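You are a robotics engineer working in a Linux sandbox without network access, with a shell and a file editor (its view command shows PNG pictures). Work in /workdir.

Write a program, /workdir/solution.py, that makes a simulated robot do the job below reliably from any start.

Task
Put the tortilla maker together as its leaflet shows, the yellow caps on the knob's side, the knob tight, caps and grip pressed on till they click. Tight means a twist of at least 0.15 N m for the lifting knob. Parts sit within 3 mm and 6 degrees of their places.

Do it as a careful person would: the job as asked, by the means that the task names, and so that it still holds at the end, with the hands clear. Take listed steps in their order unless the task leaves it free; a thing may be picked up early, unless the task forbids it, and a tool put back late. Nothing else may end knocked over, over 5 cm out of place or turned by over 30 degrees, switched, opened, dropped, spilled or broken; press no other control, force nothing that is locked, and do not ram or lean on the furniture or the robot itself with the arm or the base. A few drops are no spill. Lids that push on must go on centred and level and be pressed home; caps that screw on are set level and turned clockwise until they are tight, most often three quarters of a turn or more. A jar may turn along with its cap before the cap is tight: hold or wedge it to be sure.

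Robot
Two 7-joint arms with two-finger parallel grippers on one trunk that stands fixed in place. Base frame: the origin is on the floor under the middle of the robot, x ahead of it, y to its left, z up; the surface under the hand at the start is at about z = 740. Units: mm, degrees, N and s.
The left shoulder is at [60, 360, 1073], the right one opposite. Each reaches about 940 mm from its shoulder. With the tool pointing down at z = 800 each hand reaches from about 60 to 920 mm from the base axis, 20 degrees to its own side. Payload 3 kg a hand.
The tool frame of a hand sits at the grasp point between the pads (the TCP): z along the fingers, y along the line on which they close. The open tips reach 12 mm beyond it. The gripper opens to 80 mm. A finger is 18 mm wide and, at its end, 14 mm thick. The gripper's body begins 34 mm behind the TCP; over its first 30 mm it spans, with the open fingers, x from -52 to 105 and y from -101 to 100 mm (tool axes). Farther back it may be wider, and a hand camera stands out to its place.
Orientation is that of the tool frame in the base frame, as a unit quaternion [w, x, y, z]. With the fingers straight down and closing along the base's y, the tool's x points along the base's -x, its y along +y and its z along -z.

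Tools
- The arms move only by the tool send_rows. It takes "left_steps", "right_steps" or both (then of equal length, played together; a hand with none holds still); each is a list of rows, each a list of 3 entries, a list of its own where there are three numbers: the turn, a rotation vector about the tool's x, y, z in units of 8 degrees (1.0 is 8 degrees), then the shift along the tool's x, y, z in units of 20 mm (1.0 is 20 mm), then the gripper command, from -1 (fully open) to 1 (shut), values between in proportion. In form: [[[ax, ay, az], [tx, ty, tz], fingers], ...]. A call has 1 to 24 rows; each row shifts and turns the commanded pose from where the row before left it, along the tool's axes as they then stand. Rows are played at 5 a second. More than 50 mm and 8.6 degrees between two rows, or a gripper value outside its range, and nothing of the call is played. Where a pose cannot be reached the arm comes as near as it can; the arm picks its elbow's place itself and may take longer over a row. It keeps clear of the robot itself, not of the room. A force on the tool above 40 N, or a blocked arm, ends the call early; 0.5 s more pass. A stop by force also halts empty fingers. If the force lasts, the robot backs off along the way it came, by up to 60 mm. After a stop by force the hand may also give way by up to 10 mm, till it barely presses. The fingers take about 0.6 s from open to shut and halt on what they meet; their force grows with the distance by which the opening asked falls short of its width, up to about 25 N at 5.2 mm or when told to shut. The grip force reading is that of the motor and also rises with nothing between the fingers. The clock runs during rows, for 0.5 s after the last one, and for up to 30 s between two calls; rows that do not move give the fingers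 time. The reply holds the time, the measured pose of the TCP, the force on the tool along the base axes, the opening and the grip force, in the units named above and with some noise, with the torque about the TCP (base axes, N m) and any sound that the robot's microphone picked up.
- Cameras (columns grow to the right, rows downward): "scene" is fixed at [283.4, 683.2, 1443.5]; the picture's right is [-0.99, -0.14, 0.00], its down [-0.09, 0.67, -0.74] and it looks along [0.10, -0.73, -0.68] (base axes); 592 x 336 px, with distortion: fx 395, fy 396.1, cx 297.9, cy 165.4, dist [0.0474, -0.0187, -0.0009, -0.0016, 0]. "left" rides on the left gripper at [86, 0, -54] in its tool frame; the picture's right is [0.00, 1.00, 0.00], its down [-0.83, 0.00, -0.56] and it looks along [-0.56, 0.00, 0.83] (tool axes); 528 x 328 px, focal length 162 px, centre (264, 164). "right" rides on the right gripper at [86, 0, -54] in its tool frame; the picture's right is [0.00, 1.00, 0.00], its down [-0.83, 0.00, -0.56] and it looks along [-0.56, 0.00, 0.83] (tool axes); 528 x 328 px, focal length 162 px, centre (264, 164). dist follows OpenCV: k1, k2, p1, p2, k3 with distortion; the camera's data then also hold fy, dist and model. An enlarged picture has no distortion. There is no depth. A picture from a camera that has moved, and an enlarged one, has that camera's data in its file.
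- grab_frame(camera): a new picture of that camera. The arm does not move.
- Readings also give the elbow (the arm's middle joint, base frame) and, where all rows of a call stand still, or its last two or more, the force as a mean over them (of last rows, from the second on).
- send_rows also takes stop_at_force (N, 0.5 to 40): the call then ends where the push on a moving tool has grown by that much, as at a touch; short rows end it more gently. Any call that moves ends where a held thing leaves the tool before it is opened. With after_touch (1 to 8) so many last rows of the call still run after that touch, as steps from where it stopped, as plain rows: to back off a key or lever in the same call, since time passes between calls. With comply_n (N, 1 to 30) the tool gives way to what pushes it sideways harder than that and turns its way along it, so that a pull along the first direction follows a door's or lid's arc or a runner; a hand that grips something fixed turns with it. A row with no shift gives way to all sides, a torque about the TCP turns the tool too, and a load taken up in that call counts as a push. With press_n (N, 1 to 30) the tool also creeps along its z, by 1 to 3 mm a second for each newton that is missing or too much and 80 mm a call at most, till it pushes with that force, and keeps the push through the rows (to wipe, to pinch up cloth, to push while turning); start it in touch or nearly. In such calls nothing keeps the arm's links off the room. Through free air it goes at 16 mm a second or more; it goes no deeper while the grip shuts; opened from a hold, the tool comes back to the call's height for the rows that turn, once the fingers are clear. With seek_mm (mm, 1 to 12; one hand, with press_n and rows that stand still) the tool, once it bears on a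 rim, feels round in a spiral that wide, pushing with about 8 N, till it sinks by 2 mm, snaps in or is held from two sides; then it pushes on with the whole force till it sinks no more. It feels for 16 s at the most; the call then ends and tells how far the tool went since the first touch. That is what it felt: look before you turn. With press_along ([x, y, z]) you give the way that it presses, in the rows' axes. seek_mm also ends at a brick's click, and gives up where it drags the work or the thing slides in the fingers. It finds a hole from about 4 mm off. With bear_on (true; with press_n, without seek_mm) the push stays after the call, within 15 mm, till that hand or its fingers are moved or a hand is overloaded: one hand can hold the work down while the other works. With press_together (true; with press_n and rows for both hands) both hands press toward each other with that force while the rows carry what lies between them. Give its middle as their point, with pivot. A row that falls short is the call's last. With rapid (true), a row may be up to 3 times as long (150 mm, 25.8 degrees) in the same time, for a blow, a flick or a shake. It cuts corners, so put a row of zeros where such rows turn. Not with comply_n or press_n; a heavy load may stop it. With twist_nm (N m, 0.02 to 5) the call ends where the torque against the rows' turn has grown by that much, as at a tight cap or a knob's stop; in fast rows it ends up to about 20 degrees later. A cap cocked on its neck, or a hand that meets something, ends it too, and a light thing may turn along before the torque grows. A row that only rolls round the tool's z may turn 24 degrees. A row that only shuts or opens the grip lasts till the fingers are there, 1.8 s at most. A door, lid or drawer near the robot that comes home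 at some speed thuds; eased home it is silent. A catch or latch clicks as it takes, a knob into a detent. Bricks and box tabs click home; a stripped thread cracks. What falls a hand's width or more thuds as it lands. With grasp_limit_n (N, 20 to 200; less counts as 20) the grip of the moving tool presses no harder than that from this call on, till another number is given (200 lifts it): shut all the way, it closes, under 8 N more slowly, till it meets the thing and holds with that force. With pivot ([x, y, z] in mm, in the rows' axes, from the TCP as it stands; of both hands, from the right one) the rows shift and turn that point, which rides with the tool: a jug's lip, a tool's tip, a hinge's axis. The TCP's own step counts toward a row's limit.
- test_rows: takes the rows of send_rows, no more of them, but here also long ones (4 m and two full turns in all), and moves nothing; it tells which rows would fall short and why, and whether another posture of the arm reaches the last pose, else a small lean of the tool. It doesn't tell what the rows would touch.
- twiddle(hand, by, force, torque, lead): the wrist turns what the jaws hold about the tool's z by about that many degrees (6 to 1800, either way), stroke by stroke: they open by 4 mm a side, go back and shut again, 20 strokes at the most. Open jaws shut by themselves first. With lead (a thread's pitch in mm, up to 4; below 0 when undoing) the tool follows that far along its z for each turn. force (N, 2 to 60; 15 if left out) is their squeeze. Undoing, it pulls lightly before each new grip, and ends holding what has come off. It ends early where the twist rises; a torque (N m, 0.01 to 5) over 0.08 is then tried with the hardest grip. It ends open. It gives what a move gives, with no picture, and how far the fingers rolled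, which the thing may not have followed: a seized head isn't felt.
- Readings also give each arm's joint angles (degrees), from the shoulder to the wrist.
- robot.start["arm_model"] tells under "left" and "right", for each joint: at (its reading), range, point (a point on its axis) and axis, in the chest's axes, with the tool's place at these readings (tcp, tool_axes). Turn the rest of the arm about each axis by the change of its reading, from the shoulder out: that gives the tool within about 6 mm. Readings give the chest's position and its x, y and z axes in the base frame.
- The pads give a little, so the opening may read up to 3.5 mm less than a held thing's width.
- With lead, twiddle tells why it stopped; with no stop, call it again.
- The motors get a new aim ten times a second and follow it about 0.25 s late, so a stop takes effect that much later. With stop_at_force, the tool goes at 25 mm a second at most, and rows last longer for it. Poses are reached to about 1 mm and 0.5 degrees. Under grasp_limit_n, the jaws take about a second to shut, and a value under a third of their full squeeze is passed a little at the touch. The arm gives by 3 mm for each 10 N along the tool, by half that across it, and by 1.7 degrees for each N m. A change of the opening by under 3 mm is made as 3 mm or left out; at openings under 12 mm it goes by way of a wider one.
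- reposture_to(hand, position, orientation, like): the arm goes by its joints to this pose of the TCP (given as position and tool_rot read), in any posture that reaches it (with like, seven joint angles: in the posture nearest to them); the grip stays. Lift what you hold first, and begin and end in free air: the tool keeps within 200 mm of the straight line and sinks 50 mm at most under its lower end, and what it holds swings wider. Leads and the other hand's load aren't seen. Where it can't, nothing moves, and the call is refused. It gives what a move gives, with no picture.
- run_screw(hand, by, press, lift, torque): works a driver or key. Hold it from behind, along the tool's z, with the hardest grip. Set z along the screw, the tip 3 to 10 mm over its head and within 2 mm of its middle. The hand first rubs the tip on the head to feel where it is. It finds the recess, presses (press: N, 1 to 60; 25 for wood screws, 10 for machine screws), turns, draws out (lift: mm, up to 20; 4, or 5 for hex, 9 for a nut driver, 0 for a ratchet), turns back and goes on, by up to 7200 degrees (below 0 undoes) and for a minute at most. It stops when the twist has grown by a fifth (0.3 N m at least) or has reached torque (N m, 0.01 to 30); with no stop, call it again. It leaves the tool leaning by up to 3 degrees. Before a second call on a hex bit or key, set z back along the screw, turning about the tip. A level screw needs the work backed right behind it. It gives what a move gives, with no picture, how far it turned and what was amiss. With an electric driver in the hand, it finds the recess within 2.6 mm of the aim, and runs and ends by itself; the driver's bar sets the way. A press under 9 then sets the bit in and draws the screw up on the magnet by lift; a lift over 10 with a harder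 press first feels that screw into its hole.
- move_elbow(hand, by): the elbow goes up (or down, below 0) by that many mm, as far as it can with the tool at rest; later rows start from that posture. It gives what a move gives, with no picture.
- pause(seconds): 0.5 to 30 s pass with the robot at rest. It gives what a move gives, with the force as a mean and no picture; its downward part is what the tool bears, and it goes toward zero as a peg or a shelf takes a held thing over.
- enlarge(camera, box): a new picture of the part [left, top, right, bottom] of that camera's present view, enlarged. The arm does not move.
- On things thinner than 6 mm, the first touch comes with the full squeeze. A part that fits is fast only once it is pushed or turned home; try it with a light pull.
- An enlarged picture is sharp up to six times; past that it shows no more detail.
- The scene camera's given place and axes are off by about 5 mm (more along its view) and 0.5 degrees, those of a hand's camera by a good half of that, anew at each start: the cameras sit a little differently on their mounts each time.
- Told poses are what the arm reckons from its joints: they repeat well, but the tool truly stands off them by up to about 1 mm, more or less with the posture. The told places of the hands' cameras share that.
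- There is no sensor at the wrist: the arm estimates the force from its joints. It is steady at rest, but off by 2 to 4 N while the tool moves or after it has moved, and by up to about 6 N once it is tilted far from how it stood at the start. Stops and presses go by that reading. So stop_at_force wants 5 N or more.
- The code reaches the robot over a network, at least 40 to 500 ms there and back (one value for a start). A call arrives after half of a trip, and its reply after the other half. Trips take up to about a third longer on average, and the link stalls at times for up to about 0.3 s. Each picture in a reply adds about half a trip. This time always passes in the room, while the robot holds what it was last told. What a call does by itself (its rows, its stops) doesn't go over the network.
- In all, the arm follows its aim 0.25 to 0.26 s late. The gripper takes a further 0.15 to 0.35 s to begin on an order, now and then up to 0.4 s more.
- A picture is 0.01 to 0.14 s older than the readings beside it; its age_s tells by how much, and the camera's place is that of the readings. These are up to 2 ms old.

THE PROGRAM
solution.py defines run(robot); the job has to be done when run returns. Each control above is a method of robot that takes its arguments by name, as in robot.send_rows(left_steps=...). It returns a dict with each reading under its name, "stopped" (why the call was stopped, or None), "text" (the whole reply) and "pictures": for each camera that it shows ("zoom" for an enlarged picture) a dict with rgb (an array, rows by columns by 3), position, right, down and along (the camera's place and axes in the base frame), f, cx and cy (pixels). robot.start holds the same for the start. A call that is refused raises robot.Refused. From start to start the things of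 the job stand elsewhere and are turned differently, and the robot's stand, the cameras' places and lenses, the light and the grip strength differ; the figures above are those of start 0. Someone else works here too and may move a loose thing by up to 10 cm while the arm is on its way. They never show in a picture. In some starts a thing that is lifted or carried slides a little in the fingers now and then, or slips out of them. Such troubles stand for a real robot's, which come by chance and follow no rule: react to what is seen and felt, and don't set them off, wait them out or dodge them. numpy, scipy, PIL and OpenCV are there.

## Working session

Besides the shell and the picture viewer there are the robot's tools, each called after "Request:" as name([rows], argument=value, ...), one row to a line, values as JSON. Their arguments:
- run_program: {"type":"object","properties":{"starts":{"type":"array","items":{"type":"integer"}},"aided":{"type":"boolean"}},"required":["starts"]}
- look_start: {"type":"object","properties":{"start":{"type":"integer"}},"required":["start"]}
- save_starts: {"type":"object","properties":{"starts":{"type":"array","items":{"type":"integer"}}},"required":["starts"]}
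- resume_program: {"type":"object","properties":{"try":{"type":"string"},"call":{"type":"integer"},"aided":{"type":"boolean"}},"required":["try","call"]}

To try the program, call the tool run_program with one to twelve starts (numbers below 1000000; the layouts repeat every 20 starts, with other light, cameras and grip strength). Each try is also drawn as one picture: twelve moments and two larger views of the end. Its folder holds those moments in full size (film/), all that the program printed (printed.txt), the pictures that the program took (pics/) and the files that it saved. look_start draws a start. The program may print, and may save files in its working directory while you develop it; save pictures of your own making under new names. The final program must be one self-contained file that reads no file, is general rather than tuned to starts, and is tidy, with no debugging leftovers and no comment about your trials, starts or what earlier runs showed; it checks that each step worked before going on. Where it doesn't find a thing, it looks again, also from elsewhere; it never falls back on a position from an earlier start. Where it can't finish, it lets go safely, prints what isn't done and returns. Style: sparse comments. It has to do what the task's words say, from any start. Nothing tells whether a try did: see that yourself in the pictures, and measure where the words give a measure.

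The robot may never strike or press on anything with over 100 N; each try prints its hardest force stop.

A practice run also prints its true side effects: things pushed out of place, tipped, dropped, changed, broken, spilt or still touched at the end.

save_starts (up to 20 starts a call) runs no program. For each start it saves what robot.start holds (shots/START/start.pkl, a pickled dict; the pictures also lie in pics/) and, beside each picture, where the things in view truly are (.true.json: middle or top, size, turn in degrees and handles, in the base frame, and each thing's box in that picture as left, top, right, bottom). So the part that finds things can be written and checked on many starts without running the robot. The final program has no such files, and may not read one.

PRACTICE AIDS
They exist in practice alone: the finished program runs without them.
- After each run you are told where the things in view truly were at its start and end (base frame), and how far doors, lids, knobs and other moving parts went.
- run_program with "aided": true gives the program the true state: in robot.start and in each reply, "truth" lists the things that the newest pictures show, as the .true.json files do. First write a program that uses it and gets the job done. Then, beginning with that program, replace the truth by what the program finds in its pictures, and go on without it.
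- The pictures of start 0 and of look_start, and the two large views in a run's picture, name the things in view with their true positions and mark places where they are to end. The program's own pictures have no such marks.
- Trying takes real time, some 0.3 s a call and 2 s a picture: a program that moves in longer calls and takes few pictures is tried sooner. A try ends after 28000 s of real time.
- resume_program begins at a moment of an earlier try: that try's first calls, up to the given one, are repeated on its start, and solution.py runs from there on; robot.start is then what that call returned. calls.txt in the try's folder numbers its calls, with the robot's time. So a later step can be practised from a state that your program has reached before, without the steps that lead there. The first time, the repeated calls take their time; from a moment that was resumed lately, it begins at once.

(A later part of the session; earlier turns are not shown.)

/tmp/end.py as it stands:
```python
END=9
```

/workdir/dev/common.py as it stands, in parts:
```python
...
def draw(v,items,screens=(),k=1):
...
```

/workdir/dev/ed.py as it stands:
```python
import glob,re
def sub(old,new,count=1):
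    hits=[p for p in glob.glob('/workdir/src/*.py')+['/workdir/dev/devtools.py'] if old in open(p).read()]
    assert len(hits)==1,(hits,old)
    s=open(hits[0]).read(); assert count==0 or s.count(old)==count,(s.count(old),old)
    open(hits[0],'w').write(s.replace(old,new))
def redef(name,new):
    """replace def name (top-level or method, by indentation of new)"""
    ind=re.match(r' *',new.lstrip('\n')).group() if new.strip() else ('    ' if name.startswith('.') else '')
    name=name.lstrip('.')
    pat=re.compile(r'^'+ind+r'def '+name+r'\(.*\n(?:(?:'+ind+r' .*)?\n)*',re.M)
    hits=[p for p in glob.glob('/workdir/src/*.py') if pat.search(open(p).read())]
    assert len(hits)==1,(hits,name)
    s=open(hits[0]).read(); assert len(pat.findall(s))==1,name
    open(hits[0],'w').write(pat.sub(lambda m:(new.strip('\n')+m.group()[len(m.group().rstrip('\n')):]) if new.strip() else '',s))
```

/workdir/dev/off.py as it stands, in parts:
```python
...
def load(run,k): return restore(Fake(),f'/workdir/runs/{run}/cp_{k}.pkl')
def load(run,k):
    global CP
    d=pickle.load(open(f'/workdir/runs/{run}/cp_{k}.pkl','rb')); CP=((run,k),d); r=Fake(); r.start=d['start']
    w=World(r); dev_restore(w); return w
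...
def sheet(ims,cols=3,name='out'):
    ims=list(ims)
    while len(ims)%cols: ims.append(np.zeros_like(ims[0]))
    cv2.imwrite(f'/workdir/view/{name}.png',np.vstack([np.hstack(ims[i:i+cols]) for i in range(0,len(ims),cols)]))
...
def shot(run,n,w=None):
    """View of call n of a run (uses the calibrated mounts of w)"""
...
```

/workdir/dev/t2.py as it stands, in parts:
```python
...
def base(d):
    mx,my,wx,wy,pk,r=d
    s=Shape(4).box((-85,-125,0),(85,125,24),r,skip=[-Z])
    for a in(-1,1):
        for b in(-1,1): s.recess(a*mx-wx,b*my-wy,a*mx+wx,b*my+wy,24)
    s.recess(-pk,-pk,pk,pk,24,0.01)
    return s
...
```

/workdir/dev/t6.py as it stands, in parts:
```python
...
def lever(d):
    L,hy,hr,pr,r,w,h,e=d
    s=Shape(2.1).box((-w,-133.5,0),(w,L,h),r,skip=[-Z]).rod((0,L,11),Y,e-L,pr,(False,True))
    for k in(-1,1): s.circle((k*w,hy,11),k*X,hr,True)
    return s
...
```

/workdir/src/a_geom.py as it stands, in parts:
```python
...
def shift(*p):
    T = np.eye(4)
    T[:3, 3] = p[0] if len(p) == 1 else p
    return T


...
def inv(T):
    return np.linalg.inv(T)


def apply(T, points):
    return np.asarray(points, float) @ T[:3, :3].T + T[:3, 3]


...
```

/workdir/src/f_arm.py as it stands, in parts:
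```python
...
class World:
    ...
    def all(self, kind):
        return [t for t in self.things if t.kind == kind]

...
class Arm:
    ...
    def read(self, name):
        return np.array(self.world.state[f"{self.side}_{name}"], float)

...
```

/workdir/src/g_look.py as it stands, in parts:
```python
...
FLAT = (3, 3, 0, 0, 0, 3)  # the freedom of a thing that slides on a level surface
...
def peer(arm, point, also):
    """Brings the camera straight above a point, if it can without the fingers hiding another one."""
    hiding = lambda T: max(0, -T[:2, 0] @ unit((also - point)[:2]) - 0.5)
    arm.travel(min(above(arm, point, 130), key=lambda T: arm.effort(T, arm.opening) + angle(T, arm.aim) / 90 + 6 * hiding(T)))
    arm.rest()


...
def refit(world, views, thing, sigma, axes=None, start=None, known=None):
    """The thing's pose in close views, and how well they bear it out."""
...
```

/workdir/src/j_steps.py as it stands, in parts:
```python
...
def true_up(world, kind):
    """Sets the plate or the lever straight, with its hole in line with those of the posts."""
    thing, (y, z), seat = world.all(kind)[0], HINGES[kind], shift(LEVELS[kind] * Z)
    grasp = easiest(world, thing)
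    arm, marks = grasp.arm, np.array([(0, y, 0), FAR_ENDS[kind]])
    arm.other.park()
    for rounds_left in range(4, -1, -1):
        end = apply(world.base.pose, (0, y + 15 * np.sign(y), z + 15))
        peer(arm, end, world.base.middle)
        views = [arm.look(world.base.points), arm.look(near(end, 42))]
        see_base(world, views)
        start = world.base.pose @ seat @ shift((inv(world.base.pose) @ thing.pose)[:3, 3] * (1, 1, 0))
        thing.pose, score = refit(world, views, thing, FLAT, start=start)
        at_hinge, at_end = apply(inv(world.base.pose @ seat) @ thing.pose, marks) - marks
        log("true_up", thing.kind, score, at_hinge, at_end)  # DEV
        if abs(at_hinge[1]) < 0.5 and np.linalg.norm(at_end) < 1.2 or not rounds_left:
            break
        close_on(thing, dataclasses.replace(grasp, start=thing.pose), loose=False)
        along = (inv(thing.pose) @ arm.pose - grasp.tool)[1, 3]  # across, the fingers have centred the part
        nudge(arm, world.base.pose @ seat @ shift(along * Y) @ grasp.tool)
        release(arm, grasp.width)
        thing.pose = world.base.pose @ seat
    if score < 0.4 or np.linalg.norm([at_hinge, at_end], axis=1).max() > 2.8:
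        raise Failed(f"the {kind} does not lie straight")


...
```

```bash
cd /workdir && cat dev/topview.py | head -40; grep -n "def draw" -A22 dev/devtools.py; grep -n "^#99[0-4] \|^#98[6-9] " runs/042_start104/raw.txt | cut -c1-150; grep -n "^#67[0-6] " runs/042_start123/raw.txt | cut -c1-150
```

```text
def topview(w,name='view/out.png',extra=(),k=1.0):
    im=np.full((int(1000*k),int(1300*k),3),255,np.uint8)
    px=lambda p:np.c_[(600-p[:,1])*k,(1150-p[:,0])*k].round().astype(np.int32)
    (x0,y0),(x1,y1)=w.area
    cv2.polylines(im,[px(np.array([(x0,y0),(x1,y0),(x1,y1),(x0,y1)]))],True,(0,0,0))
    for t in list(w.things)+list(extra):
        if t.kind=='wall': continue
        col=(0,0,255) if t in extra else (0,160,0) if t.seated else (160,160,160) if t.kind=='clutter' else (200,0,0)
        for p in t.pieces: cv2.polylines(im,[cv2.convexHull(px(p))],True,col)
        if t.kind!='clutter': cv2.putText(im,t.kind,tuple(int(a) for a in px(t.middle[None])[0]),0,.4,(0,0,0))
    cv2.imwrite(name,im)
24:def draw(v,items,screens=(),k=1):
25-    im=cv2.resize(v.rgb[:,:,::-1],None,fx=k,fy=k).copy()
26-    for shape,T in items:
27-        t=v.trace(shape,T,0.9,screens)
28-        if not t: continue
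29-        uv=(v.project(apply(T,t['points']))+0.5)*k-0.5
30-        ok=(np.abs(t['offset'])<np.maximum(0.6/t['size'],1))&(t['sure']>0.3)
31-        for p,o in zip(uv,ok): cv2.circle(im,tuple(int(round(a*16)) for a in p),16,(0,255,0) if o else (255,0,255),-1,cv2.LINE_AA,4)
32-    return im[::-1,::-1].copy()
33-def pack(views):
34-    return [dict(png=cv2.imencode('.png',v.rgb)[1],f=v.f,c=v.centre+.5,pose=v.pose,tool=v.hand.pose,gap=round(2*abs(v.hand.shape.pieces[0][:,1]).min()),tint=v.tint) for v in views]
35-def pack_things(things):
36-    return [(t.kind,t.pose,t.seated,None if t.shape is SHAPES.get(t.kind) else t.shape.__dict__) for t in things]
37-def unpack_things(items):
38-    out=[]
39-    for k,p,s,d in items:
40-        sh=None
41-        if d: sh=Shape(); sh.__dict__.update(d); sh.size=np.linalg.norm(sh.hi-sh.lo); sh.is_large=True
42-        t=Thing(k,frame(p[:3,3],p[:3,:3].T),sh); t.seated=s; out.append(t)
43-    return out
44-def dump_views(world,views):
45-    pickle.dump(dict(views=pack(views),things=pack_things(world.things),area=world.area),open(f'views_{SPY.n}.pkl','wb'))
46-NSHOW=[0]
14351:#986 send_rows {}
14372:#987 send_rows {}
14393:#988 send_rows {}
14416:#989 enlarge {'camera': 'left', 'box': [74, 0, 449, 233]}
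14418:#990 enlarge {'camera': 'left', 'box': [38, 0, 483, 276]}
14420:#991 reposture_to {'hand': 'left', 'position': [363.5851453884318, -19.601395972888753, 888.5094310231382], 'orientation': [0.04494345552754776,
14440:#992 send_rows {}
14463:#993 enlarge {'camera': 'left', 'box': [65, 0, 339, 170]}
14465:#994 enlarge {'camera': 'left', 'box': [178, 65, 354, 174]}
10218:#670 send_rows {}
10241:#671 enlarge {'camera': 'left', 'box': [79, 0, 456, 234]}
10243:#672 enlarge {'camera': 'left', 'box': [47, 0, 497, 279]}
10245:#673 reposture_to {'hand': 'left', 'position': [245.36202111965872, -107.05956019356454, 888.027605110208], 'orientation': [1.0632884247878856e-
10265:#674 send_rows {}
10288:#675 enlarge {'camera': 'left', 'box': [170, 0, 407, 147]}
10290:#676 enlarge {'camera': 'left', 'box': [163, 56, 363, 180]}
```

```bash
cd /workdir && cat > /tmp/a.py <<'E'
exec(open('dev/off.py').read())
ims=[]
for run,ns in (('042_start104',(990,993,994)),('042_start123',(672,675,676))):
    w=load(run,13); lever=w.all('lever')[0]
    vs=[shot(run,n,w) for n in ns]
    ims+= [draw(v,[(lever.shape,lever.pose)]+[(t.shape,t.pose) for t in w.assembly if t.kind in('base','tall post')],k=1.2) for v in vs]
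    print(inv(w.base.pose)@lever.pose)
sheet(ims,3)
E
python3 /tmp/a.py
```

```text
[[ 1.    0.01 -0.   -0.29]
 [-0.01  1.    0.02  0.74]
 [ 0.   -0.02  1.   69.84]
 [ 0.    0.    0.    1.  ]]
[[ 1.    0.    0.    0.21]
 [-0.    1.    0.02  2.73]
 [-0.   -0.02  1.   68.78]
 [ 0.    0.    0.    1.  ]]
```

View /workdir/view/out.png

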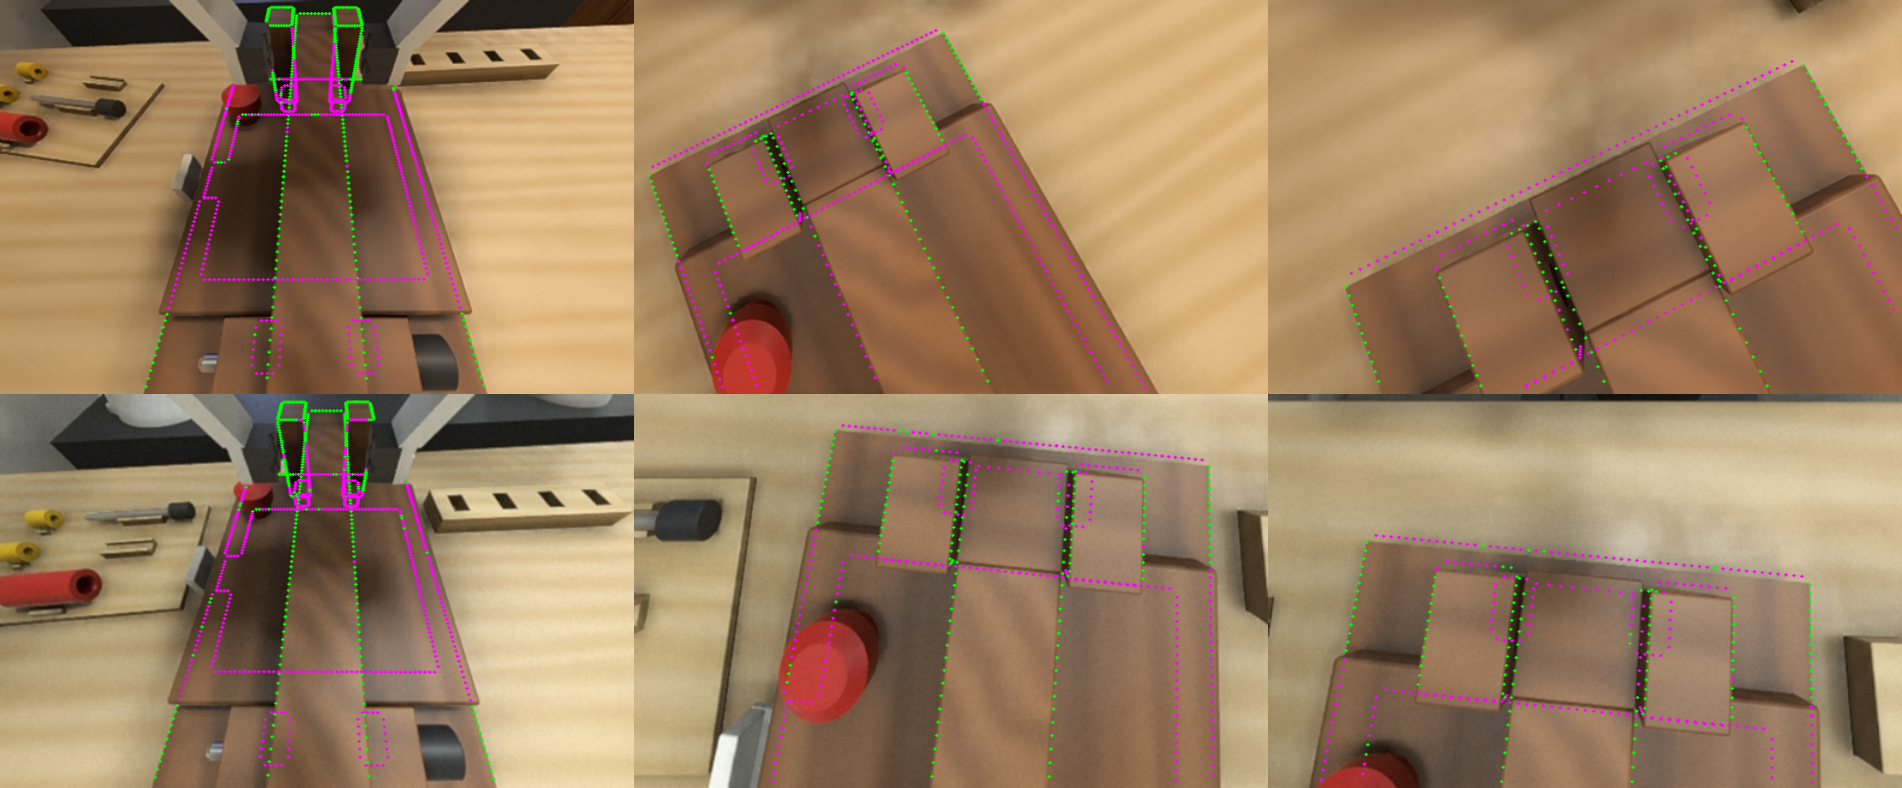

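```bash
cd /workdir && cat > /tmp/e.py <<'E'
from ed import *
sub('''        peer(arm, end, world.base.middle)
''','''        peer(arm, apply(world.base.pose, (0, 0.82 * y, z + 15)), world.base.middle)  # from here its end shows against the table
''')
sub('''        start = world.base.pose @ seat @ shift((inv(world.base.pose) @ thing.pose)[:3, 3] * (1, 1, 0))
        thing.pose, score = refit(world, views, thing, FLAT, start=start)
''','''        across = (inv(world.base.pose) @ thing.pose)[0, 3]
        starts = [world.base.pose @ seat @ shift(across, along, 0) for along in (0, -4, 4, -8, 8)]
        thing.pose, score = max((refit(world, views, thing, FLAT, start=start) for start in starts), key=lambda r: r[1])
''')
E
PYTHONPATH=dev python3 /tmp/e.py; grep -n "above 40\|40 N\|force on the tool was\|blocked" runs/042_start104/log.txt | cut -c1-260; grep -n "stopped in row" runs/042_start104/log.txt | grep -v "as much as was asked" | cut -c1-260; grep -n "CHECKPOINT 13" runs/042_start1{04,23}/log.txt; cat build.sh; cat dev/x_a.py dev/x_b.py
```

```text
864:[1963 2026s r3324]   > send_rows stopped in row 5 (left hand): the force on the tool passed its limit at 40 N (the readings are from after the stop);  is now the m
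52:[188 227s r434]   > send_rows the right tool went since the first touch: [-0.8, 0.2, -14.9] | stopped in row 4 (right hand): it sank and bears again, or is held
53:[188 227s r434] press {'seek_mm': 2} moved [ -0.7   0.4 -14.8] [-0.5 -0.6  1.8] the right tool went since the first touch: [-0.8, 0.2, -14.9] | stopped in row 4 (right hand): it sank and bears again, or is held
109:[322 398s r684]   > send_rows stopped in row 3 (left hand): the held thing left the tool;  is now the measured one
864:[1963 2026s r3324]   > send_rows stopped in row 5 (left hand): the force on the tool passed its limit at 40 N (the readings are from after the stop);  is now the m
runs/042_start104/log.txt:359:[990 1115s r1825] CHECKPOINT 13
runs/042_start123/log.txt:190:[672 928s r1410] CHECKPOINT 13
#!/bin/bash
cd /workdir
if [ "$1" = final ]; then cat src/*.py | grep -v '# DEV$' | sed -e :a -e '/^\n*$/{$d;N;ba' -e '}' > solution.py
else cat src/*.py dev/devtools.py "$@" > solution.py; fi
python3 -m py_compile solution.py && rm -rf __pycache__ && wc -l solution.py
STOP=False
WANT=[]
_run=run
def run(robot):
    try: _run(robot)
    except Halt: pass
    except Exception as e:
        log(traceback.format_exc()); print('CRASH',repr(e)[:100])
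TRIES=8

_cp=checkpoint
def checkpoint(world,name):
    _cp(world,name)
    if name==END: raise Halt()
WANT=eval(open('/workdir/dev/want.txt').read())
```

```bash
cd /workdir && sed -n 846,868p runs/042_start104/log.txt | cut -c1-200; grep -h "squeeze" runs/04[12]_*/log.txt | wc -l; grep -l "passed its limit" runs/04[12]_*/log.txt;  grep -h "passed its limit" -B3 runs/04[12]_*/log.txt | cut -c1-150
```

```text
[1928 1974s r3226] CHECKPOINT 16
[1928 1974s r3232] take grip right [ 452.03 -348.65  758.5 ] 8.67 [  0. 180.   0.]
[1933 1988s r3242] inspect grip [(0.95, 145), (0.83, 135)] [0.06 0.65 0.  ] 0.70
[1935 1992s r3244] advance [ -0.  -0. -25.] moved [ -0.1  -0.4 -25.7] left -0.70 [0.5 2.3 0.6] False
[1936 1993s r3246] closed 25.20 23.4 [0.8 1.9 1.1]
[1945 2009s r3273] advance [13.    0.34 -0.  ] moved [12.9 -0.2 -0.4] left 0.11 [ 1.2 -1.2  1.4] False
[1949 2010s r3277] anchor [ 1.05 -0.44  0.  ]
[1949 2010s r3277] align grip daim [-8.26 -0.99 -0.08] 0.14 hold [31.83 -0.    9.17] base [535.22 -72.24 738.36] [  0.     0.   -88.58]
[1954 2013s r3282] anchor [1.03 0.33 0.  ]
[1954 2013s r3282] align grip daim [0.1  0.15 0.1 ] 0.19 hold [31.81 -0.01  9.26] base [535.37 -72.56 738.36] [  0.     0.   -88.45]
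[1957 2019s r3297] advance [-24.49  -0.65   0.  ] moved [-24.5  -0.6   0. ] left -0.01 [ 2.  -0.1 -0.3] False
[1957 2019s r3297] squeeze [ 2.   -0.98] 0.00 [ 2.  -0.1 -0.3]
[1958 2020s r3301] squeeze [4.59 2.99] 0.90 [ 4.6 -0.4 -0.1]
[1959 2021s r3305] squeeze [8.33 7.52] 0.90 [ 8.3  1.2 -0.4]
[1960 2022s r3309] squeeze [12.54 11.61] 1.09 [12.5  1.8 -1.1]
[1961 2023s r3313] squeeze [16.14 16.  ] 1.47 [16.1  1.6 -0.6]
[1962 2024s r3317]   > send_rows heard: snap
[1962 2024s r3317] squeeze [19.53 17.71] 2.37 [19.5  1.4 -1.1]
[1963 2026s r3324]   > send_rows stopped in row 5 (left hand): the force on the tool passed its limit at 40 N (the readings are from after the stop);  is now the m
[1968 2032s r3340] route left 1 86.60 0 None
[1969 2035s r3342] route left 1 0 0 None
[1973 2040s r3346] CHECKPOINT 17
[1977 2046s r3353] true_up lever 0.89 [0.62 0.67 0.  ] [1.55 0.67 0.  ]
356
runs/042_start104/log.txt
[1961 2023s r3313] squeeze [16.14 16.  ] 1.47 [16.1  1.6 -0.6]
[1962 2024s r3317]   > send_rows heard: snap
[1962 2024s r3317] squeeze [19.53 17.71] 2.37 [19.5  1.4 -1.1]
[1963 2026s r3324]   > send_rows stopped in row 5 (left hand): the force on the tool passed its limit at 40 N (the readings are from after the stop); 
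```

```bash
cd /workdir && awk '/^#1960 /,/^#1966 /' runs/042_start104/raw.txt | grep -v "chest\|elbow\|rot\|grasp_f" | cut -c1-260; sed -n 1,175p src/f_arm.py
```

```text
#1960 send_rows {}
clock: 2022.4
left_position: [407.5, -77.2, 825.0]
left_force: [-11.6, -0.7, 2.4]
left_wrist_torque: [-0.05, 0.3, 0.13]
left_finger_gap: 0.0
left_joint angles: [54.2, 24.1, -3.0, 129.3, -31.1, 20.6, 81.7]
right_position: [694.9, -70.3, 829.1]
right_force: [12.5, 1.8, -1.1]
right_wrist_torque: [-0.23, 0.12, 0.05]
right_finger_gap: 25.2
right_joint angles: [24.8, 43.4, -0.4, 91.2, 0.6, 45.1, 22.6]
left joints allow a turn about the tool's z of: [310.0, -100.0]
right joints allow a turn about the tool's z of: [120.0, -260.0]
#1961 send_rows {}
clock: 2023.4
left_position: [407.9, -78.2, 824.8]
left_force: [-16.0, -0.3, 2.7]
left_wrist_torque: [-0.12, 0.49, 0.02]
left_finger_gap: 0.0
left_joint angles: [54.0, 24.2, -2.7, 129.0, -30.9, 20.7, 81.3]
right_position: [694.9, -71.3, 830.1]
right_force: [16.1, 1.6, -0.6]
right_wrist_torque: [-0.01, -0.04, -0.05]
right_finger_gap: 25.2
right_joint angles: [24.8, 43.1, -0.4, 91.5, 0.6, 44.8, 22.6]
left joints allow a turn about the tool's z of: [310.0, -100.0]
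right joints allow a turn about the tool's z of: [120.0, -260.0]
#1962 send_rows {}
clock: 2024.4
left_position: [408.2, -78.1, 824.8]
left_force: [-17.7, -0.8, -0.1]
left_wrist_torque: [-0.06, 0.47, 0.06]
left_finger_gap: 0.0
left_joint angles: [53.9, 24.2, -2.6, 129.0, -30.7, 20.8, 81.1]
right_position: [694.3, -71.1, 830.2]
right_force: [19.5, 1.4, -1.1]
right_wrist_torque: [0.0, 0.14, -0.1]
right_finger_gap: 25.2
right_joint angles: [24.9, 43.0, -0.4, 91.8, 0.6, 44.5, 22.7]
left joints allow a turn about the tool's z of: [310.0, -100.0]
right joints allow a turn about the tool's z of: [120.0, -260.0]
heard: snap
#1963 send_rows {}
clock: 2026.1
left_position: [408.3, -78.2, 825.0]
left_force: [-1.2, 0.2, 0.1]
left_wrist_torque: [-0.03, 0.16, -0.04]
left_finger_gap: 10.0
left_joint angles: [53.8, 24.2, -2.6, 129.0, -30.6, 20.7, 81.0]
right_position: [694.7, -71.1, 829.7]
right_force: [2.6, 0.0, -1.1]
right_wrist_torque: [-0.1, 0.25, 0.04]
right_finger_gap: 25.2
right_joint angles: [24.9, 43.2, -0.5, 91.5, 0.6, 44.7, 22.8]
left joints allow a turn about the tool's z of: [310.0, -100.0]
right joints allow a turn about the tool's z of: [120.0, -260.0]
stops so far: 1, the hardest at 40 N
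stopped in row 5 (left hand): the force on the tool passed its limit at 40 N (the readings are from after the stop); the commanded pose is now the measured one
#1964 send_rows {}
clock: 2027.3
left_position: [408.4, -78.2, 824.8]
left_force: [-0.8, 0.3, -0.1]
left_mean force: [-1.02, 0.3, -0.06]
left_wrist_torque: [-0.04, 0.15, -0.06]
left_finger_gap: 0.0
left_joint angles: [53.8, 24.2, -2.6, 129.0, -30.6, 20.6, 81.0]
right_position: [694.7, -71.1, 829.8]
right_force: [1.4, -0.3, -0.7]
right_mean force: [1.74, -0.22, -0.92]
right_wrist_torque: [-0.1, 0.22, 0.05]
right_finger_gap: 34.2
right_joint angles: [24.9, 43.1, -0.5, 91.6, 0.6, 44.7, 22.8]
right joints allow a turn about the tool's z of: [120.0, -260.0]
stops so far: 1, the hardest at 40 N
#1965 send_rows {}
clock: 2028.5
left_position: [408.4, -78.2, 824.8]
left_force: [-0.2, 0.4, 0.0]
left_wrist_torque: [-0.04, 0.14, -0.06]
left_finger_gap: 0.0
left_joint angles: [53.8, 24.2, -2.6, 129.0, -30.6, 20.6, 81.0]
right_position: [694.7, -71.2, 855.2]
right_force: [0.6, 0.0, -1.2]
right_wrist_torque: [-0.12, 0.23, -0.2]
right_finger_gap: 34.2
right_joint angles: [24.9, 40.6, -0.5, 91.9, 0.5, 47.0, 22.8]
right joints allow a turn about the tool's z of: [120.0, -260.0]
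stops so far: 1, the hardest at 40 N
#1966 send_rows {}
# ---------------------------------------------------------------- an arm

class World:
    """The link to the robot, its newest readings and the things that it knows of."""

    def __init__(self, robot):
        self.robot = robot
        self.state = dict(robot.start)
        self.things = []
        self.area = None
        self.heights = [TABLE]  # of the base's underside, as measured so far
        self.sways = itertools.cycle((0, 30, -25))  # each survey looks from other places
        self.heard = ""
        self.misses = []  # the arms and poses of grasps that came to nothing
        self.arms = {side: Arm(self, side) for side in HANDS}

    def call(self, control, **arguments):
        reply = getattr(self.robot, control)(**arguments)
        self.state.update(reply)
        self.heard += reply["text"]
        for arm in self.arms.values():
            if arm.held and arm.gap < 2.5:
                thing, arm.held = arm.held, None
                thing.pose = arm.pose @ arm.hold
                arm.aim = arm.pose
                if min(t.clearance(thing.points) for t in self.assembly) > 0:
                    self.forget(thing)
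                raise Failed(f"the {thing.kind} slipped out of the fingers")
        return reply

    def play(self, paths, **options):
        """Sends each arm through its poses. Returns why it stopped early, if it did."""
        for first in range(0, max(map(len, paths.values())), 24):
            steps = {arm.side + "_steps": arm.rows(path[first:first + 24]) for arm, path in paths.items()}
            stopped = self.call("send_rows", **steps, **options)["stopped"]
            if stopped or "press_n" in options:
                for arm in paths:
                    arm.aim = arm.pose
                return stopped
        return None

    def forget(self, thing):
        """Leaves the thing as a mere obstacle, to be sought anew in the next survey."""
        self.things[self.things.index(thing)] = Thing("clutter", thing.pose, thing.shape)

    def all(self, kind):
        return [t for t in self.things if t.kind == kind]

    def around(self, ignore=()):
        held = [arm.held for arm in self.arms.values()]
        return [t for t in self.things if t not in held and t not in ignore]

    def loose(self, kind):
        return [t for t in self.all(kind) if not t.seated]

    @property
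    def base(self):
        return self.all("base")[0]

    @property
    def assembly(self):
        return [self.base] + [t for t in self.things if t.seated]

    def carry(self, move):
        for thing in self.assembly:
            thing.pose = move @ thing.pose

    def clearance(self, points, radii=0.0, ignore=()):
        centre = points.mean(0)
        reach = (np.linalg.norm(points - centre, axis=1) + radii).max() + 40
        close = [t for t in self.around(ignore) if t.is_within(reach, centre)]
        return min([40, float((points[:, 2] - radii).min()) - TABLE] + [t.clearance(points, radii) for t in close])


class Arm:
    def __init__(self, world, side):
        self.world, self.side = world, side
        start = world.state
        self.chain = Chain(start["arm_model"][side], frame(start["chest position"], start["chest axes"]))
        self.aim = self.pose
        self.opening = 80.0
        self.held = self.hold = self.origin = self.entry = self.tint = None
        self.told_mount = self.mount = inv(self.pose) @ told_pose(start["pictures"][side])
        self.wide, self.pad_shots = start["pictures"][side], []
        self.home = pinch((450, 370 * SIDE[side], TABLE + 460))
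        self.home_joints = self.chain.solve(self.home)[0]

    def read(self, name):
        return np.array(self.world.state[f"{self.side}_{name}"], float)

    @property
    def pose(self):
        T = shift(self.read("position"))
        T[:3, :3] = Rotation.from_quat(np.roll(self.read("tool_rot"), -1)).as_matrix()
        return T

    @property
    def gap(self):
        return float(self.read("finger_gap"))

    @property
    def other(self):
        return self.world.arms[OTHER[self.side]]

    @property
    def is_parked(self):
        return distance(self.aim, self.home) < 30

    def rows(self, path):
        rows = []
        for T in path:
            step, self.aim = inv(self.aim) @ T, T
            rows.append([(rotvec(step) / 8).tolist(), (step[:3, 3] / 20).tolist(), 1 - self.opening / 40])
        return rows

    def path(self, T, speed):
        count = max(distance(self.aim, T) / (speed / 5), angle(self.aim, T) / 7, 1)
        return between(self.aim, T, int(np.ceil(count)))

    def line(self, T, speed=150, **options):
        return self.world.play({self: self.path(T, speed)}, **options)

    def go(self, T, speed=150, **options):
        """A straight move that must not meet anything."""
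        stopped = self.line(T, speed, **options)
        if stopped or distance(self.pose, T) > 8 or angle(self.pose, T) > 4:
            self.aim = self.pose
            raise Failed(f"the {self.side} arm did not arrive ({stopped})")

    def rest(self, rows=1):
        self.world.play({self: [self.aim] * rows})

    def fingers(self, opening):
        if opening != self.opening:
            self.opening = float(opening)
            self.rest()

    def links(self, q):
        """Balls that cover the wrist and the forearm."""
        T, elbow, wrist = self.chain.forward(q)
        centres = np.vstack([apply(T, [(0, 0, -150), (0, 0, -200), (0, 0, -250)]), np.linspace(wrist, elbow, 7)])
        return centres, np.array([48] * 3 + [72] * 6 + [105])

    def room(self, T):
        """How far the hand at T stays from everything on the table."""
        return self.world.clearance(apply(T, hand_shape(round(self.gap)).skin))

    def link_room(self, q):
        """How far the arm stays from the things and from the other arm."""
        return np.array([self.world.clearance(*self.links(q)), self.apart(q, self.other.read("joint angles"))])

    def effort(self, T, opening, ignore=(), beside=None):
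        """How awkward and how tight the pose is; infinite where it can't be taken."""
        def tightness(points, radii):
            room = self.world.clearance(points, radii, ignore)
            return 3 / room if room > 0.8 else np.inf

        pieces = hand_shape(round(opening)).pieces
        cost = tightness(apply(T, np.vstack(pieces[:6])), 0)
        q, awkward = self.chain.solve(T, passes=1) if np.isfinite(cost) else (None, 0)
        apart = 0 if q is None else self.apart(q, self.other.home_joints if beside is None else beside)
        if apart < 15:
            return np.inf
        centres, sizes = self.links(q)
        cost += tightness(apply(T, np.vstack(pieces[6:])), 2) + tightness(centres, sizes + 10)
        return cost + awkward + max(0, -SIDE[self.side] * T[1, 3]) / 200 + 30 / (apart - 10) - 1

    def apart(self, q, other_q):
        """The room between the two arms."""
        tools, balls = [], []
        for arm, joints in ((self, q), (self.other, other_q)):
            tools.append(Thing("hand", arm.chain.forward(joints)[0], hand_shape(30)))
            balls.append(arm.links(joints))
        (a, ra), (b, rb) = balls
        return min((np.linalg.norm(a[:, None] - b, axis=2) - ra[:, None] - rb).min(), tools[0].clearance(b, rb),
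```

```bash
cd /workdir && echo "[('042_start123',13),('042_start104',13)]" > dev/want.txt; grep -n "def dev_restore" -A25 dev/devtools.py | head -50; grep -n "CP" dev/devtools.py | head; echo "END=14" > /tmp/end.py; ./build.sh dev/x_a.py dev/x_b.py /tmp/end.py
```

```text
84:def dev_restore(w):
85-    if not CP: return list(STEPS)
86-    r,d=CP; w.things=unpack_things(d['things']); w.area=d['area']; w.heights=d.get('heights',[739.2])
87-    for h,a in w.arms.items(): a.__dict__.update(d['arms'][h]); a.aim=frame(a.aim[:3,3],a.aim[:3,:3].T)
88-    return list(STEPS[r[1]:])
78:    global CP
79:    robot=Spy(robot); r=find_cp(robot); CP=None
81:        d=pickle.load(open(f'/workdir/runs/{r[0]}/cp_{r[1]}.pkl','rb')); CP=(r,d)
85:    if not CP: return list(STEPS)
86:    r,d=CP; w.things=unpack_things(d['things']); w.area=d['area']; w.heights=d.get('heights',[739.2])
2368 solution.py
```

Request:
resume_program(try="042_start123", call=672)

```text
start 123: the program ran to its end; ended at 1076 s after 124 calls; force stops 0; side effects: none; picture: runs/043_start123/film.png
truly, at the start (base frame, mm): tortilla maker base middle [429.0, -116.0, 752.0], turned -95.0 degrees; press liner middle [553.0, -341.0, 751.0], turned 90.0 degrees; short press post middle [324.0, 47.0, 777.0], turned 178.0 degrees; short press post middle [290.0, 115.0, 773.0], turned 21.0 degrees; tall press post middle [270.0, 198.0, 785.0], turned 125.0 degrees; tall press post middle [485.0, 291.0, 785.0], turned 91.0 degrees; pressing plate middle [503.0, 115.0, 762.0], turned -89.0 degrees; press lever middle [514.0, 230.0, 751.0], turned -90.0 degrees; hinge pin middle [336.0, -296.0, 755.0], turned 1.0 degrees; hinge pin middle [376.0, -296.0, 755.0], turned 1.0 degrees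; lifting knob middle [273.0, -441.0, 754.0], turned 70.0 degrees; pin cap middle [336.0, -387.0, 755.0], turned 0.0 degrees; pin cap middle [376.0, -387.0, 755.0], turned 0.0 degrees; lever grip middle [418.0, -334.0, 759.0], turned 0.0 degrees; pin rest middle [379.0, -335.0, 747.0], turned -90.0 degrees; post holder middle [358.0, 97.0, 750.0], turned -92.0 degrees
truly, at the end (base frame, mm): tortilla maker base middle [428.0, -116.0, 752.0], turned -94.0 degrees; press liner middle [427.0, -130.0, 771.0], turned -94.0 degrees; short press post middle [528.0, -151.0, 781.0], turned 86.0 degrees; short press post middle [532.0, -98.0, 781.0], turned 86.0 degrees; tall press post middle [323.0, -136.0, 793.0], turned 86.0 degrees; tall press post middle [327.0, -83.0, 793.0], turned -94.0 degrees; pressing plate middle [444.0, -118.0, 786.0], turned -94.0 degrees; press lever middle [443.0, -120.0, 820.0], turned -94.0 degrees; hinge pin middle [325.0, -106.0, 820.0], turned -6.0 degrees; hinge pin middle [531.0, -121.0, 797.0], turned -6.0 degrees; lifting knob middle [374.0, -168.0, 798.0], turned -95.0 degrees; pin cap middle [336.0, -387.0, 755.0], turned 0.0 degrees; pin cap middle [376.0, -387.0, 755.0], turned 0.0 degrees; lever grip middle [418.0, -334.0, 759.0], turned 0.0 degrees; post holder middle [358.0, 97.0, 750.0], turned -92.0 degrees; pin rest middle [379.0, -335.0, 747.0], turned -90.0 degrees
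```

```bash
cd /workdir; cut -c1-150 runs/043_start123/log.txt | grep -v "feed\|send_rows\|advance\|closed\|take" | head -40; grep -c feed runs/043_start123/log.txt; ls runs/043_start123/*.jpg | head -20
```

```text
[672 0s r0] CHECKPOINT 13
[676 935s r8] true_up lever 0.92 [-0.1  -2.37  0.  ] [-0.14 -2.37  0.  ]
[688 952s r25] true_up lever 0.90 [ 0.2  -0.16  0.  ] [ 0.   -0.16  0.  ]
[694 965s r40] inspect pin [(0.93, 186)] [ 0.07 -0.39  0.  ] 0.56
[700 973s r47] blind 0.96 0.97 0.11
[706 983s r60] blind 0.78 0.75 0.28
[715 995s r73]    weak fit fit_0715_020_pin 0.65
[715 995s r73] inspect pin [(0.65, 183)] [-1.49 -4.55 -0.21] 1.59
[727 1008s r88] anchor [-0.83 -0.04  0.  ]
[727 1008s r88] align pin daim [ 0.11 -8.21 -0.52] 0.30 hold [7.71 0.06 5.27] base [ 428.35 -115.73  738.67] [ -0.    -0.   -95.16]
[732 1012s r96] anchor [-0.54 -0.04  0.  ]
[732 1012s r96] align pin daim [-0.01  0.28  0.09] 0.08 hold [7.6  0.07 5.36] base [ 428.28 -115.59  738.67] [ -0.    -0.   -95.18]
[746 1025s r118] midway 0.43 [-1.43 -0.    0.77]
[796 1075s r249] check pin 0.95 [-1.42 -0.53  0.96] [-0.18 -0.25 -0.31]
[796 1075s r249] CHECKPOINT 14
28
runs/043_start123/fit_0676_001_base.jpg
runs/043_start123/fit_0676_002_lever.jpg
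runs/043_start123/fit_0676_003_lever.jpg
runs/043_start123/fit_0676_004_lever.jpg
runs/043_start123/fit_0676_005_lever.jpg
runs/043_start123/fit_0676_006_lever.jpg
runs/043_start123/fit_0688_007_base.jpg
runs/043_start123/fit_0688_008_lever.jpg
runs/043_start123/fit_0688_009_lever.jpg
runs/043_start123/fit_0688_010_lever.jpg
runs/043_start123/fit_0688_011_lever.jpg
runs/043_start123/fit_0688_012_lever.jpg
runs/043_start123/fit_0694_013_pin.jpg
runs/043_start123/fit_0700_014_pin.jpg
runs/043_start123/fit_0700_015_pin.jpg
runs/043_start123/fit_0700_016_pin.jpg
runs/043_start123/fit_0706_017_pin.jpg
runs/043_start123/fit_0706_018_pin.jpg
runs/043_start123/fit_0706_019_pin.jpg
runs/043_start123/fit_0715_020_pin.jpg
```

View /workdir/runs/043_start123/fit_0688_008_lever.jpg

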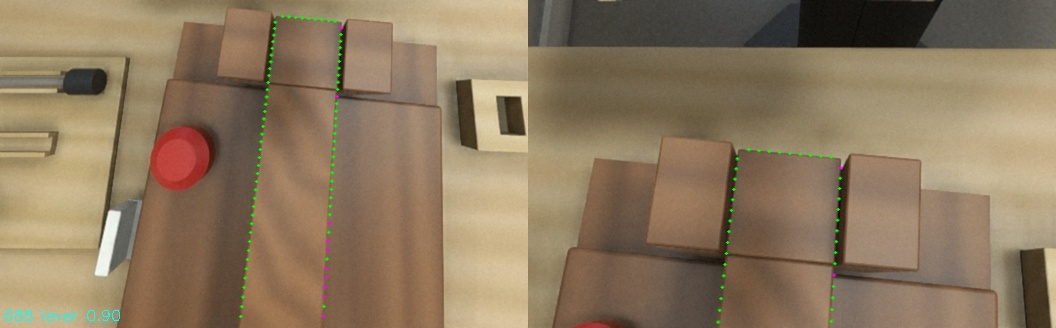

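```bash
cd /workdir && grep feed runs/043_start123/log.txt | cut -c1-130; python3 dev/pins.py 042
```

```text
[735 1016s r99] feed -87.00 0 head [-87.33   0.53  -0.26] F [ 0.88  0.28 -2.6 ] False base [-0.01 -0.15  0.  ] 0.01
[737 1018s r102] feed -81.33 0 head [-81.53  -0.59   0.36] F [-0.15  0.59 -0.8 ] False base [-0.01  0.12  0.  ] 0.08
[739 1020s r104] feed -75.53 0 head [-75.58  -0.17   0.44] F [ 0.29  1.23 -2.2 ] False base [0.15 0.2  0.  ] 0.04
[741 1022s r108] feed -69.58 0 head [-69.84  -0.49   0.33] F [-1.88 -0.27  0.8 ] False base [-0.28 -0.04 -0.  ] 0.06
[743 1024s r113] feed -63.84 0 head [-64.01  -0.44   0.25] F [-0.77 -0.37 -1.9 ] False base [0.05 0.22 0.  ] 0.03
[745 1025s r117] feed -58.01 0 head [-58.14   0.18   0.15] F [ 0.05  0.51 -2.3 ] False base [-0.01  0.14  0.  ] 0.03
[748 1028s r124] feed -52.14 0 head [-52.04   0.06   0.04] F [ 0.53 -0.35 -2.1 ] False base [ 0.07 -0.22 -0.  ] 0.02
[750 1030s r130] feed -46.04 0 head [-47.61  -0.08   0.15] F [-4.45  0.4  -1.2 ] False base [-0.03  0.08  0.  ] 0.04
[752 1032s r137] feed -41.61 0 head [-46.25   0.74  -0.37] F [-7.35  0.23  0.1 ] False base [ 2.03 -0.83  0.  ] 0.61
[754 1034s r142] feed -48.75 1 head [-49.2    0.08  -0.46] F [-0.5   1.26 -2.  ] False base [ 0.07  0.07 -0.  ] 0.05
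[756 1036s r150] feed -40.25 1 head [-40.6   -0.08  -0.36] F [-1.11  0.11 -1.3 ] False base [ 0.12  0.3  -0.  ] 0.03
[758 1038s r155] feed -34.60 0 head [-34.34  -0.15  -0.15] F [ 0.86  0.57 -1.6 ] False base [-0.25  0.04  0.  ] 0.03
[760 1040s r161] feed -28.34 0 head [-28.44   0.5   -0.16] F [ 0.76  0.56 -1.3 ] False base [-0.06 -0.66  0.  ] 0.05
[762 1042s r166] feed -22.44 0 head [-22.88   0.63  -0.16] F [ 0.5   0.04 -2.4 ] False base [ 0.06 -0.17  0.  ] 0.00
[764 1044s r172] feed -16.88 0 head [-17.89   0.2   -0.05] F [-0.52 -1.05 -2.2 ] False base [ 0.13  0.24 -0.  ] 0.03
[766 1046s r178] feed -11.89 0 head [-16.8    0.12  -0.05] F [-2.4  -0.09 -1.4 ] True base [0.43 0.01 0.  ] 0.04
[768 1048s r182] feed -19.30 1 head [-18.3    0.69  -0.15] F [-0.56  0.76 -2.9 ] False base [-0.33 -0.28  0.  ] 0.03
[770 1050s r188] feed -10.80 1 head [-16.62   0.33  -0.25] F [-2.98 -0.34 -1.5 ] True base [-0.04 -0.05 -0.  ] 0.02
[772 1051s r192] feed -19.12 2 head [-18.57  -0.67  -0.46] F [-0.4   1.27 -1.7 ] False base [0.42 0.2  0.  ] 0.05
[774 1054s r198] feed -10.62 2 head [-16.81  -0.63  -0.05] F [-2.91  0.07 -0.7 ] True base [0.02 0.19 0.  ] 0.02
[776 1055s r202] feed -19.31 3 head [-18.66   0.76  -0.02] F [-0.99 -1.48  1.  ] False base [ 0.15 -0.42  0.  ] 0.05
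[778 1057s r209] feed -10.81 3 head [-17.29   0.64   0.58] F [-0.7  -0.05 -0.6 ] True base [ 0.05 -0.09  0.  ] 0.03
[780 1059s r214] feed -19.79 4 head [-19.14   0.43  -0.35] F [0.67 0.35 1.8 ] False base [0.27 0.2  0.  ] 0.04
[782 1061s r219] feed -11.29 4 head [-17.64   0.55  -0.65] F [-0.27 -0.42 -1.9 ] True base [-0.28 -0.36 -0.  ] 0.04
[784 1063s r225] feed -20.14 5 head [-19.87  -0.84  -0.45] F [ 0.96  0.58 -1.7 ] False base [0.02 0.21 0.  ] 0.03
[786 1065s r231] feed -11.64 5 head [-11.62  -0.52  -0.45] F [ 2.44  0.89 -2.7 ] False base [0.15 0.   0.  ] 0.05
[788 1067s r237] feed -5.62 0 head [-5.44 -0.52 -0.45] F [ 0.09  0.11 -1.7 ] False base [-0.15 -0.13 -0.  ] 0.01
[790 1069s r243] feed 0.56 0 head [ 0.19 -0.6  -0.13] F [-1.89  1.16 -1.3 ] False base [-0.25  0.3   0.  ] 0.07
('13', -10) 2_105r:18[-68]
('13', 0) 2_100l:16 2_102l:16 2_104l:41[-60]! 2_104l:45[-70,-58]! 2_104l:45[-69,-57]! 2_104l:22[-70,-51]! 2_111l:20[-46,-16] 2_113l:15 2_114l:15 2_119l:17[-48] 2_123l:43[-70,-58]! 2_123l:42[-70,-60]! 2_123l:43[-71,-59]! 2_123l:41[-59]! 2_123l:40[-61]! 2_123l:47[-71,-59]! 2_123l:41[-61]! 2_123l:43[-71,-59]! 2_126r:16
('13', 10) 2_101l:22[-14] 2_109l:16
('9', 0) 2_100l:17 2_102l:15 2_104l:46[-74,-51]! 2_104l:20[-73,-5] 2_105r:16 2_111l:16 2_113l:17 2_114l:16 2_119l:16 2_123l:16 2_126r:20[-49]
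('9', 10) 2_101l:16 2_109l:16
```

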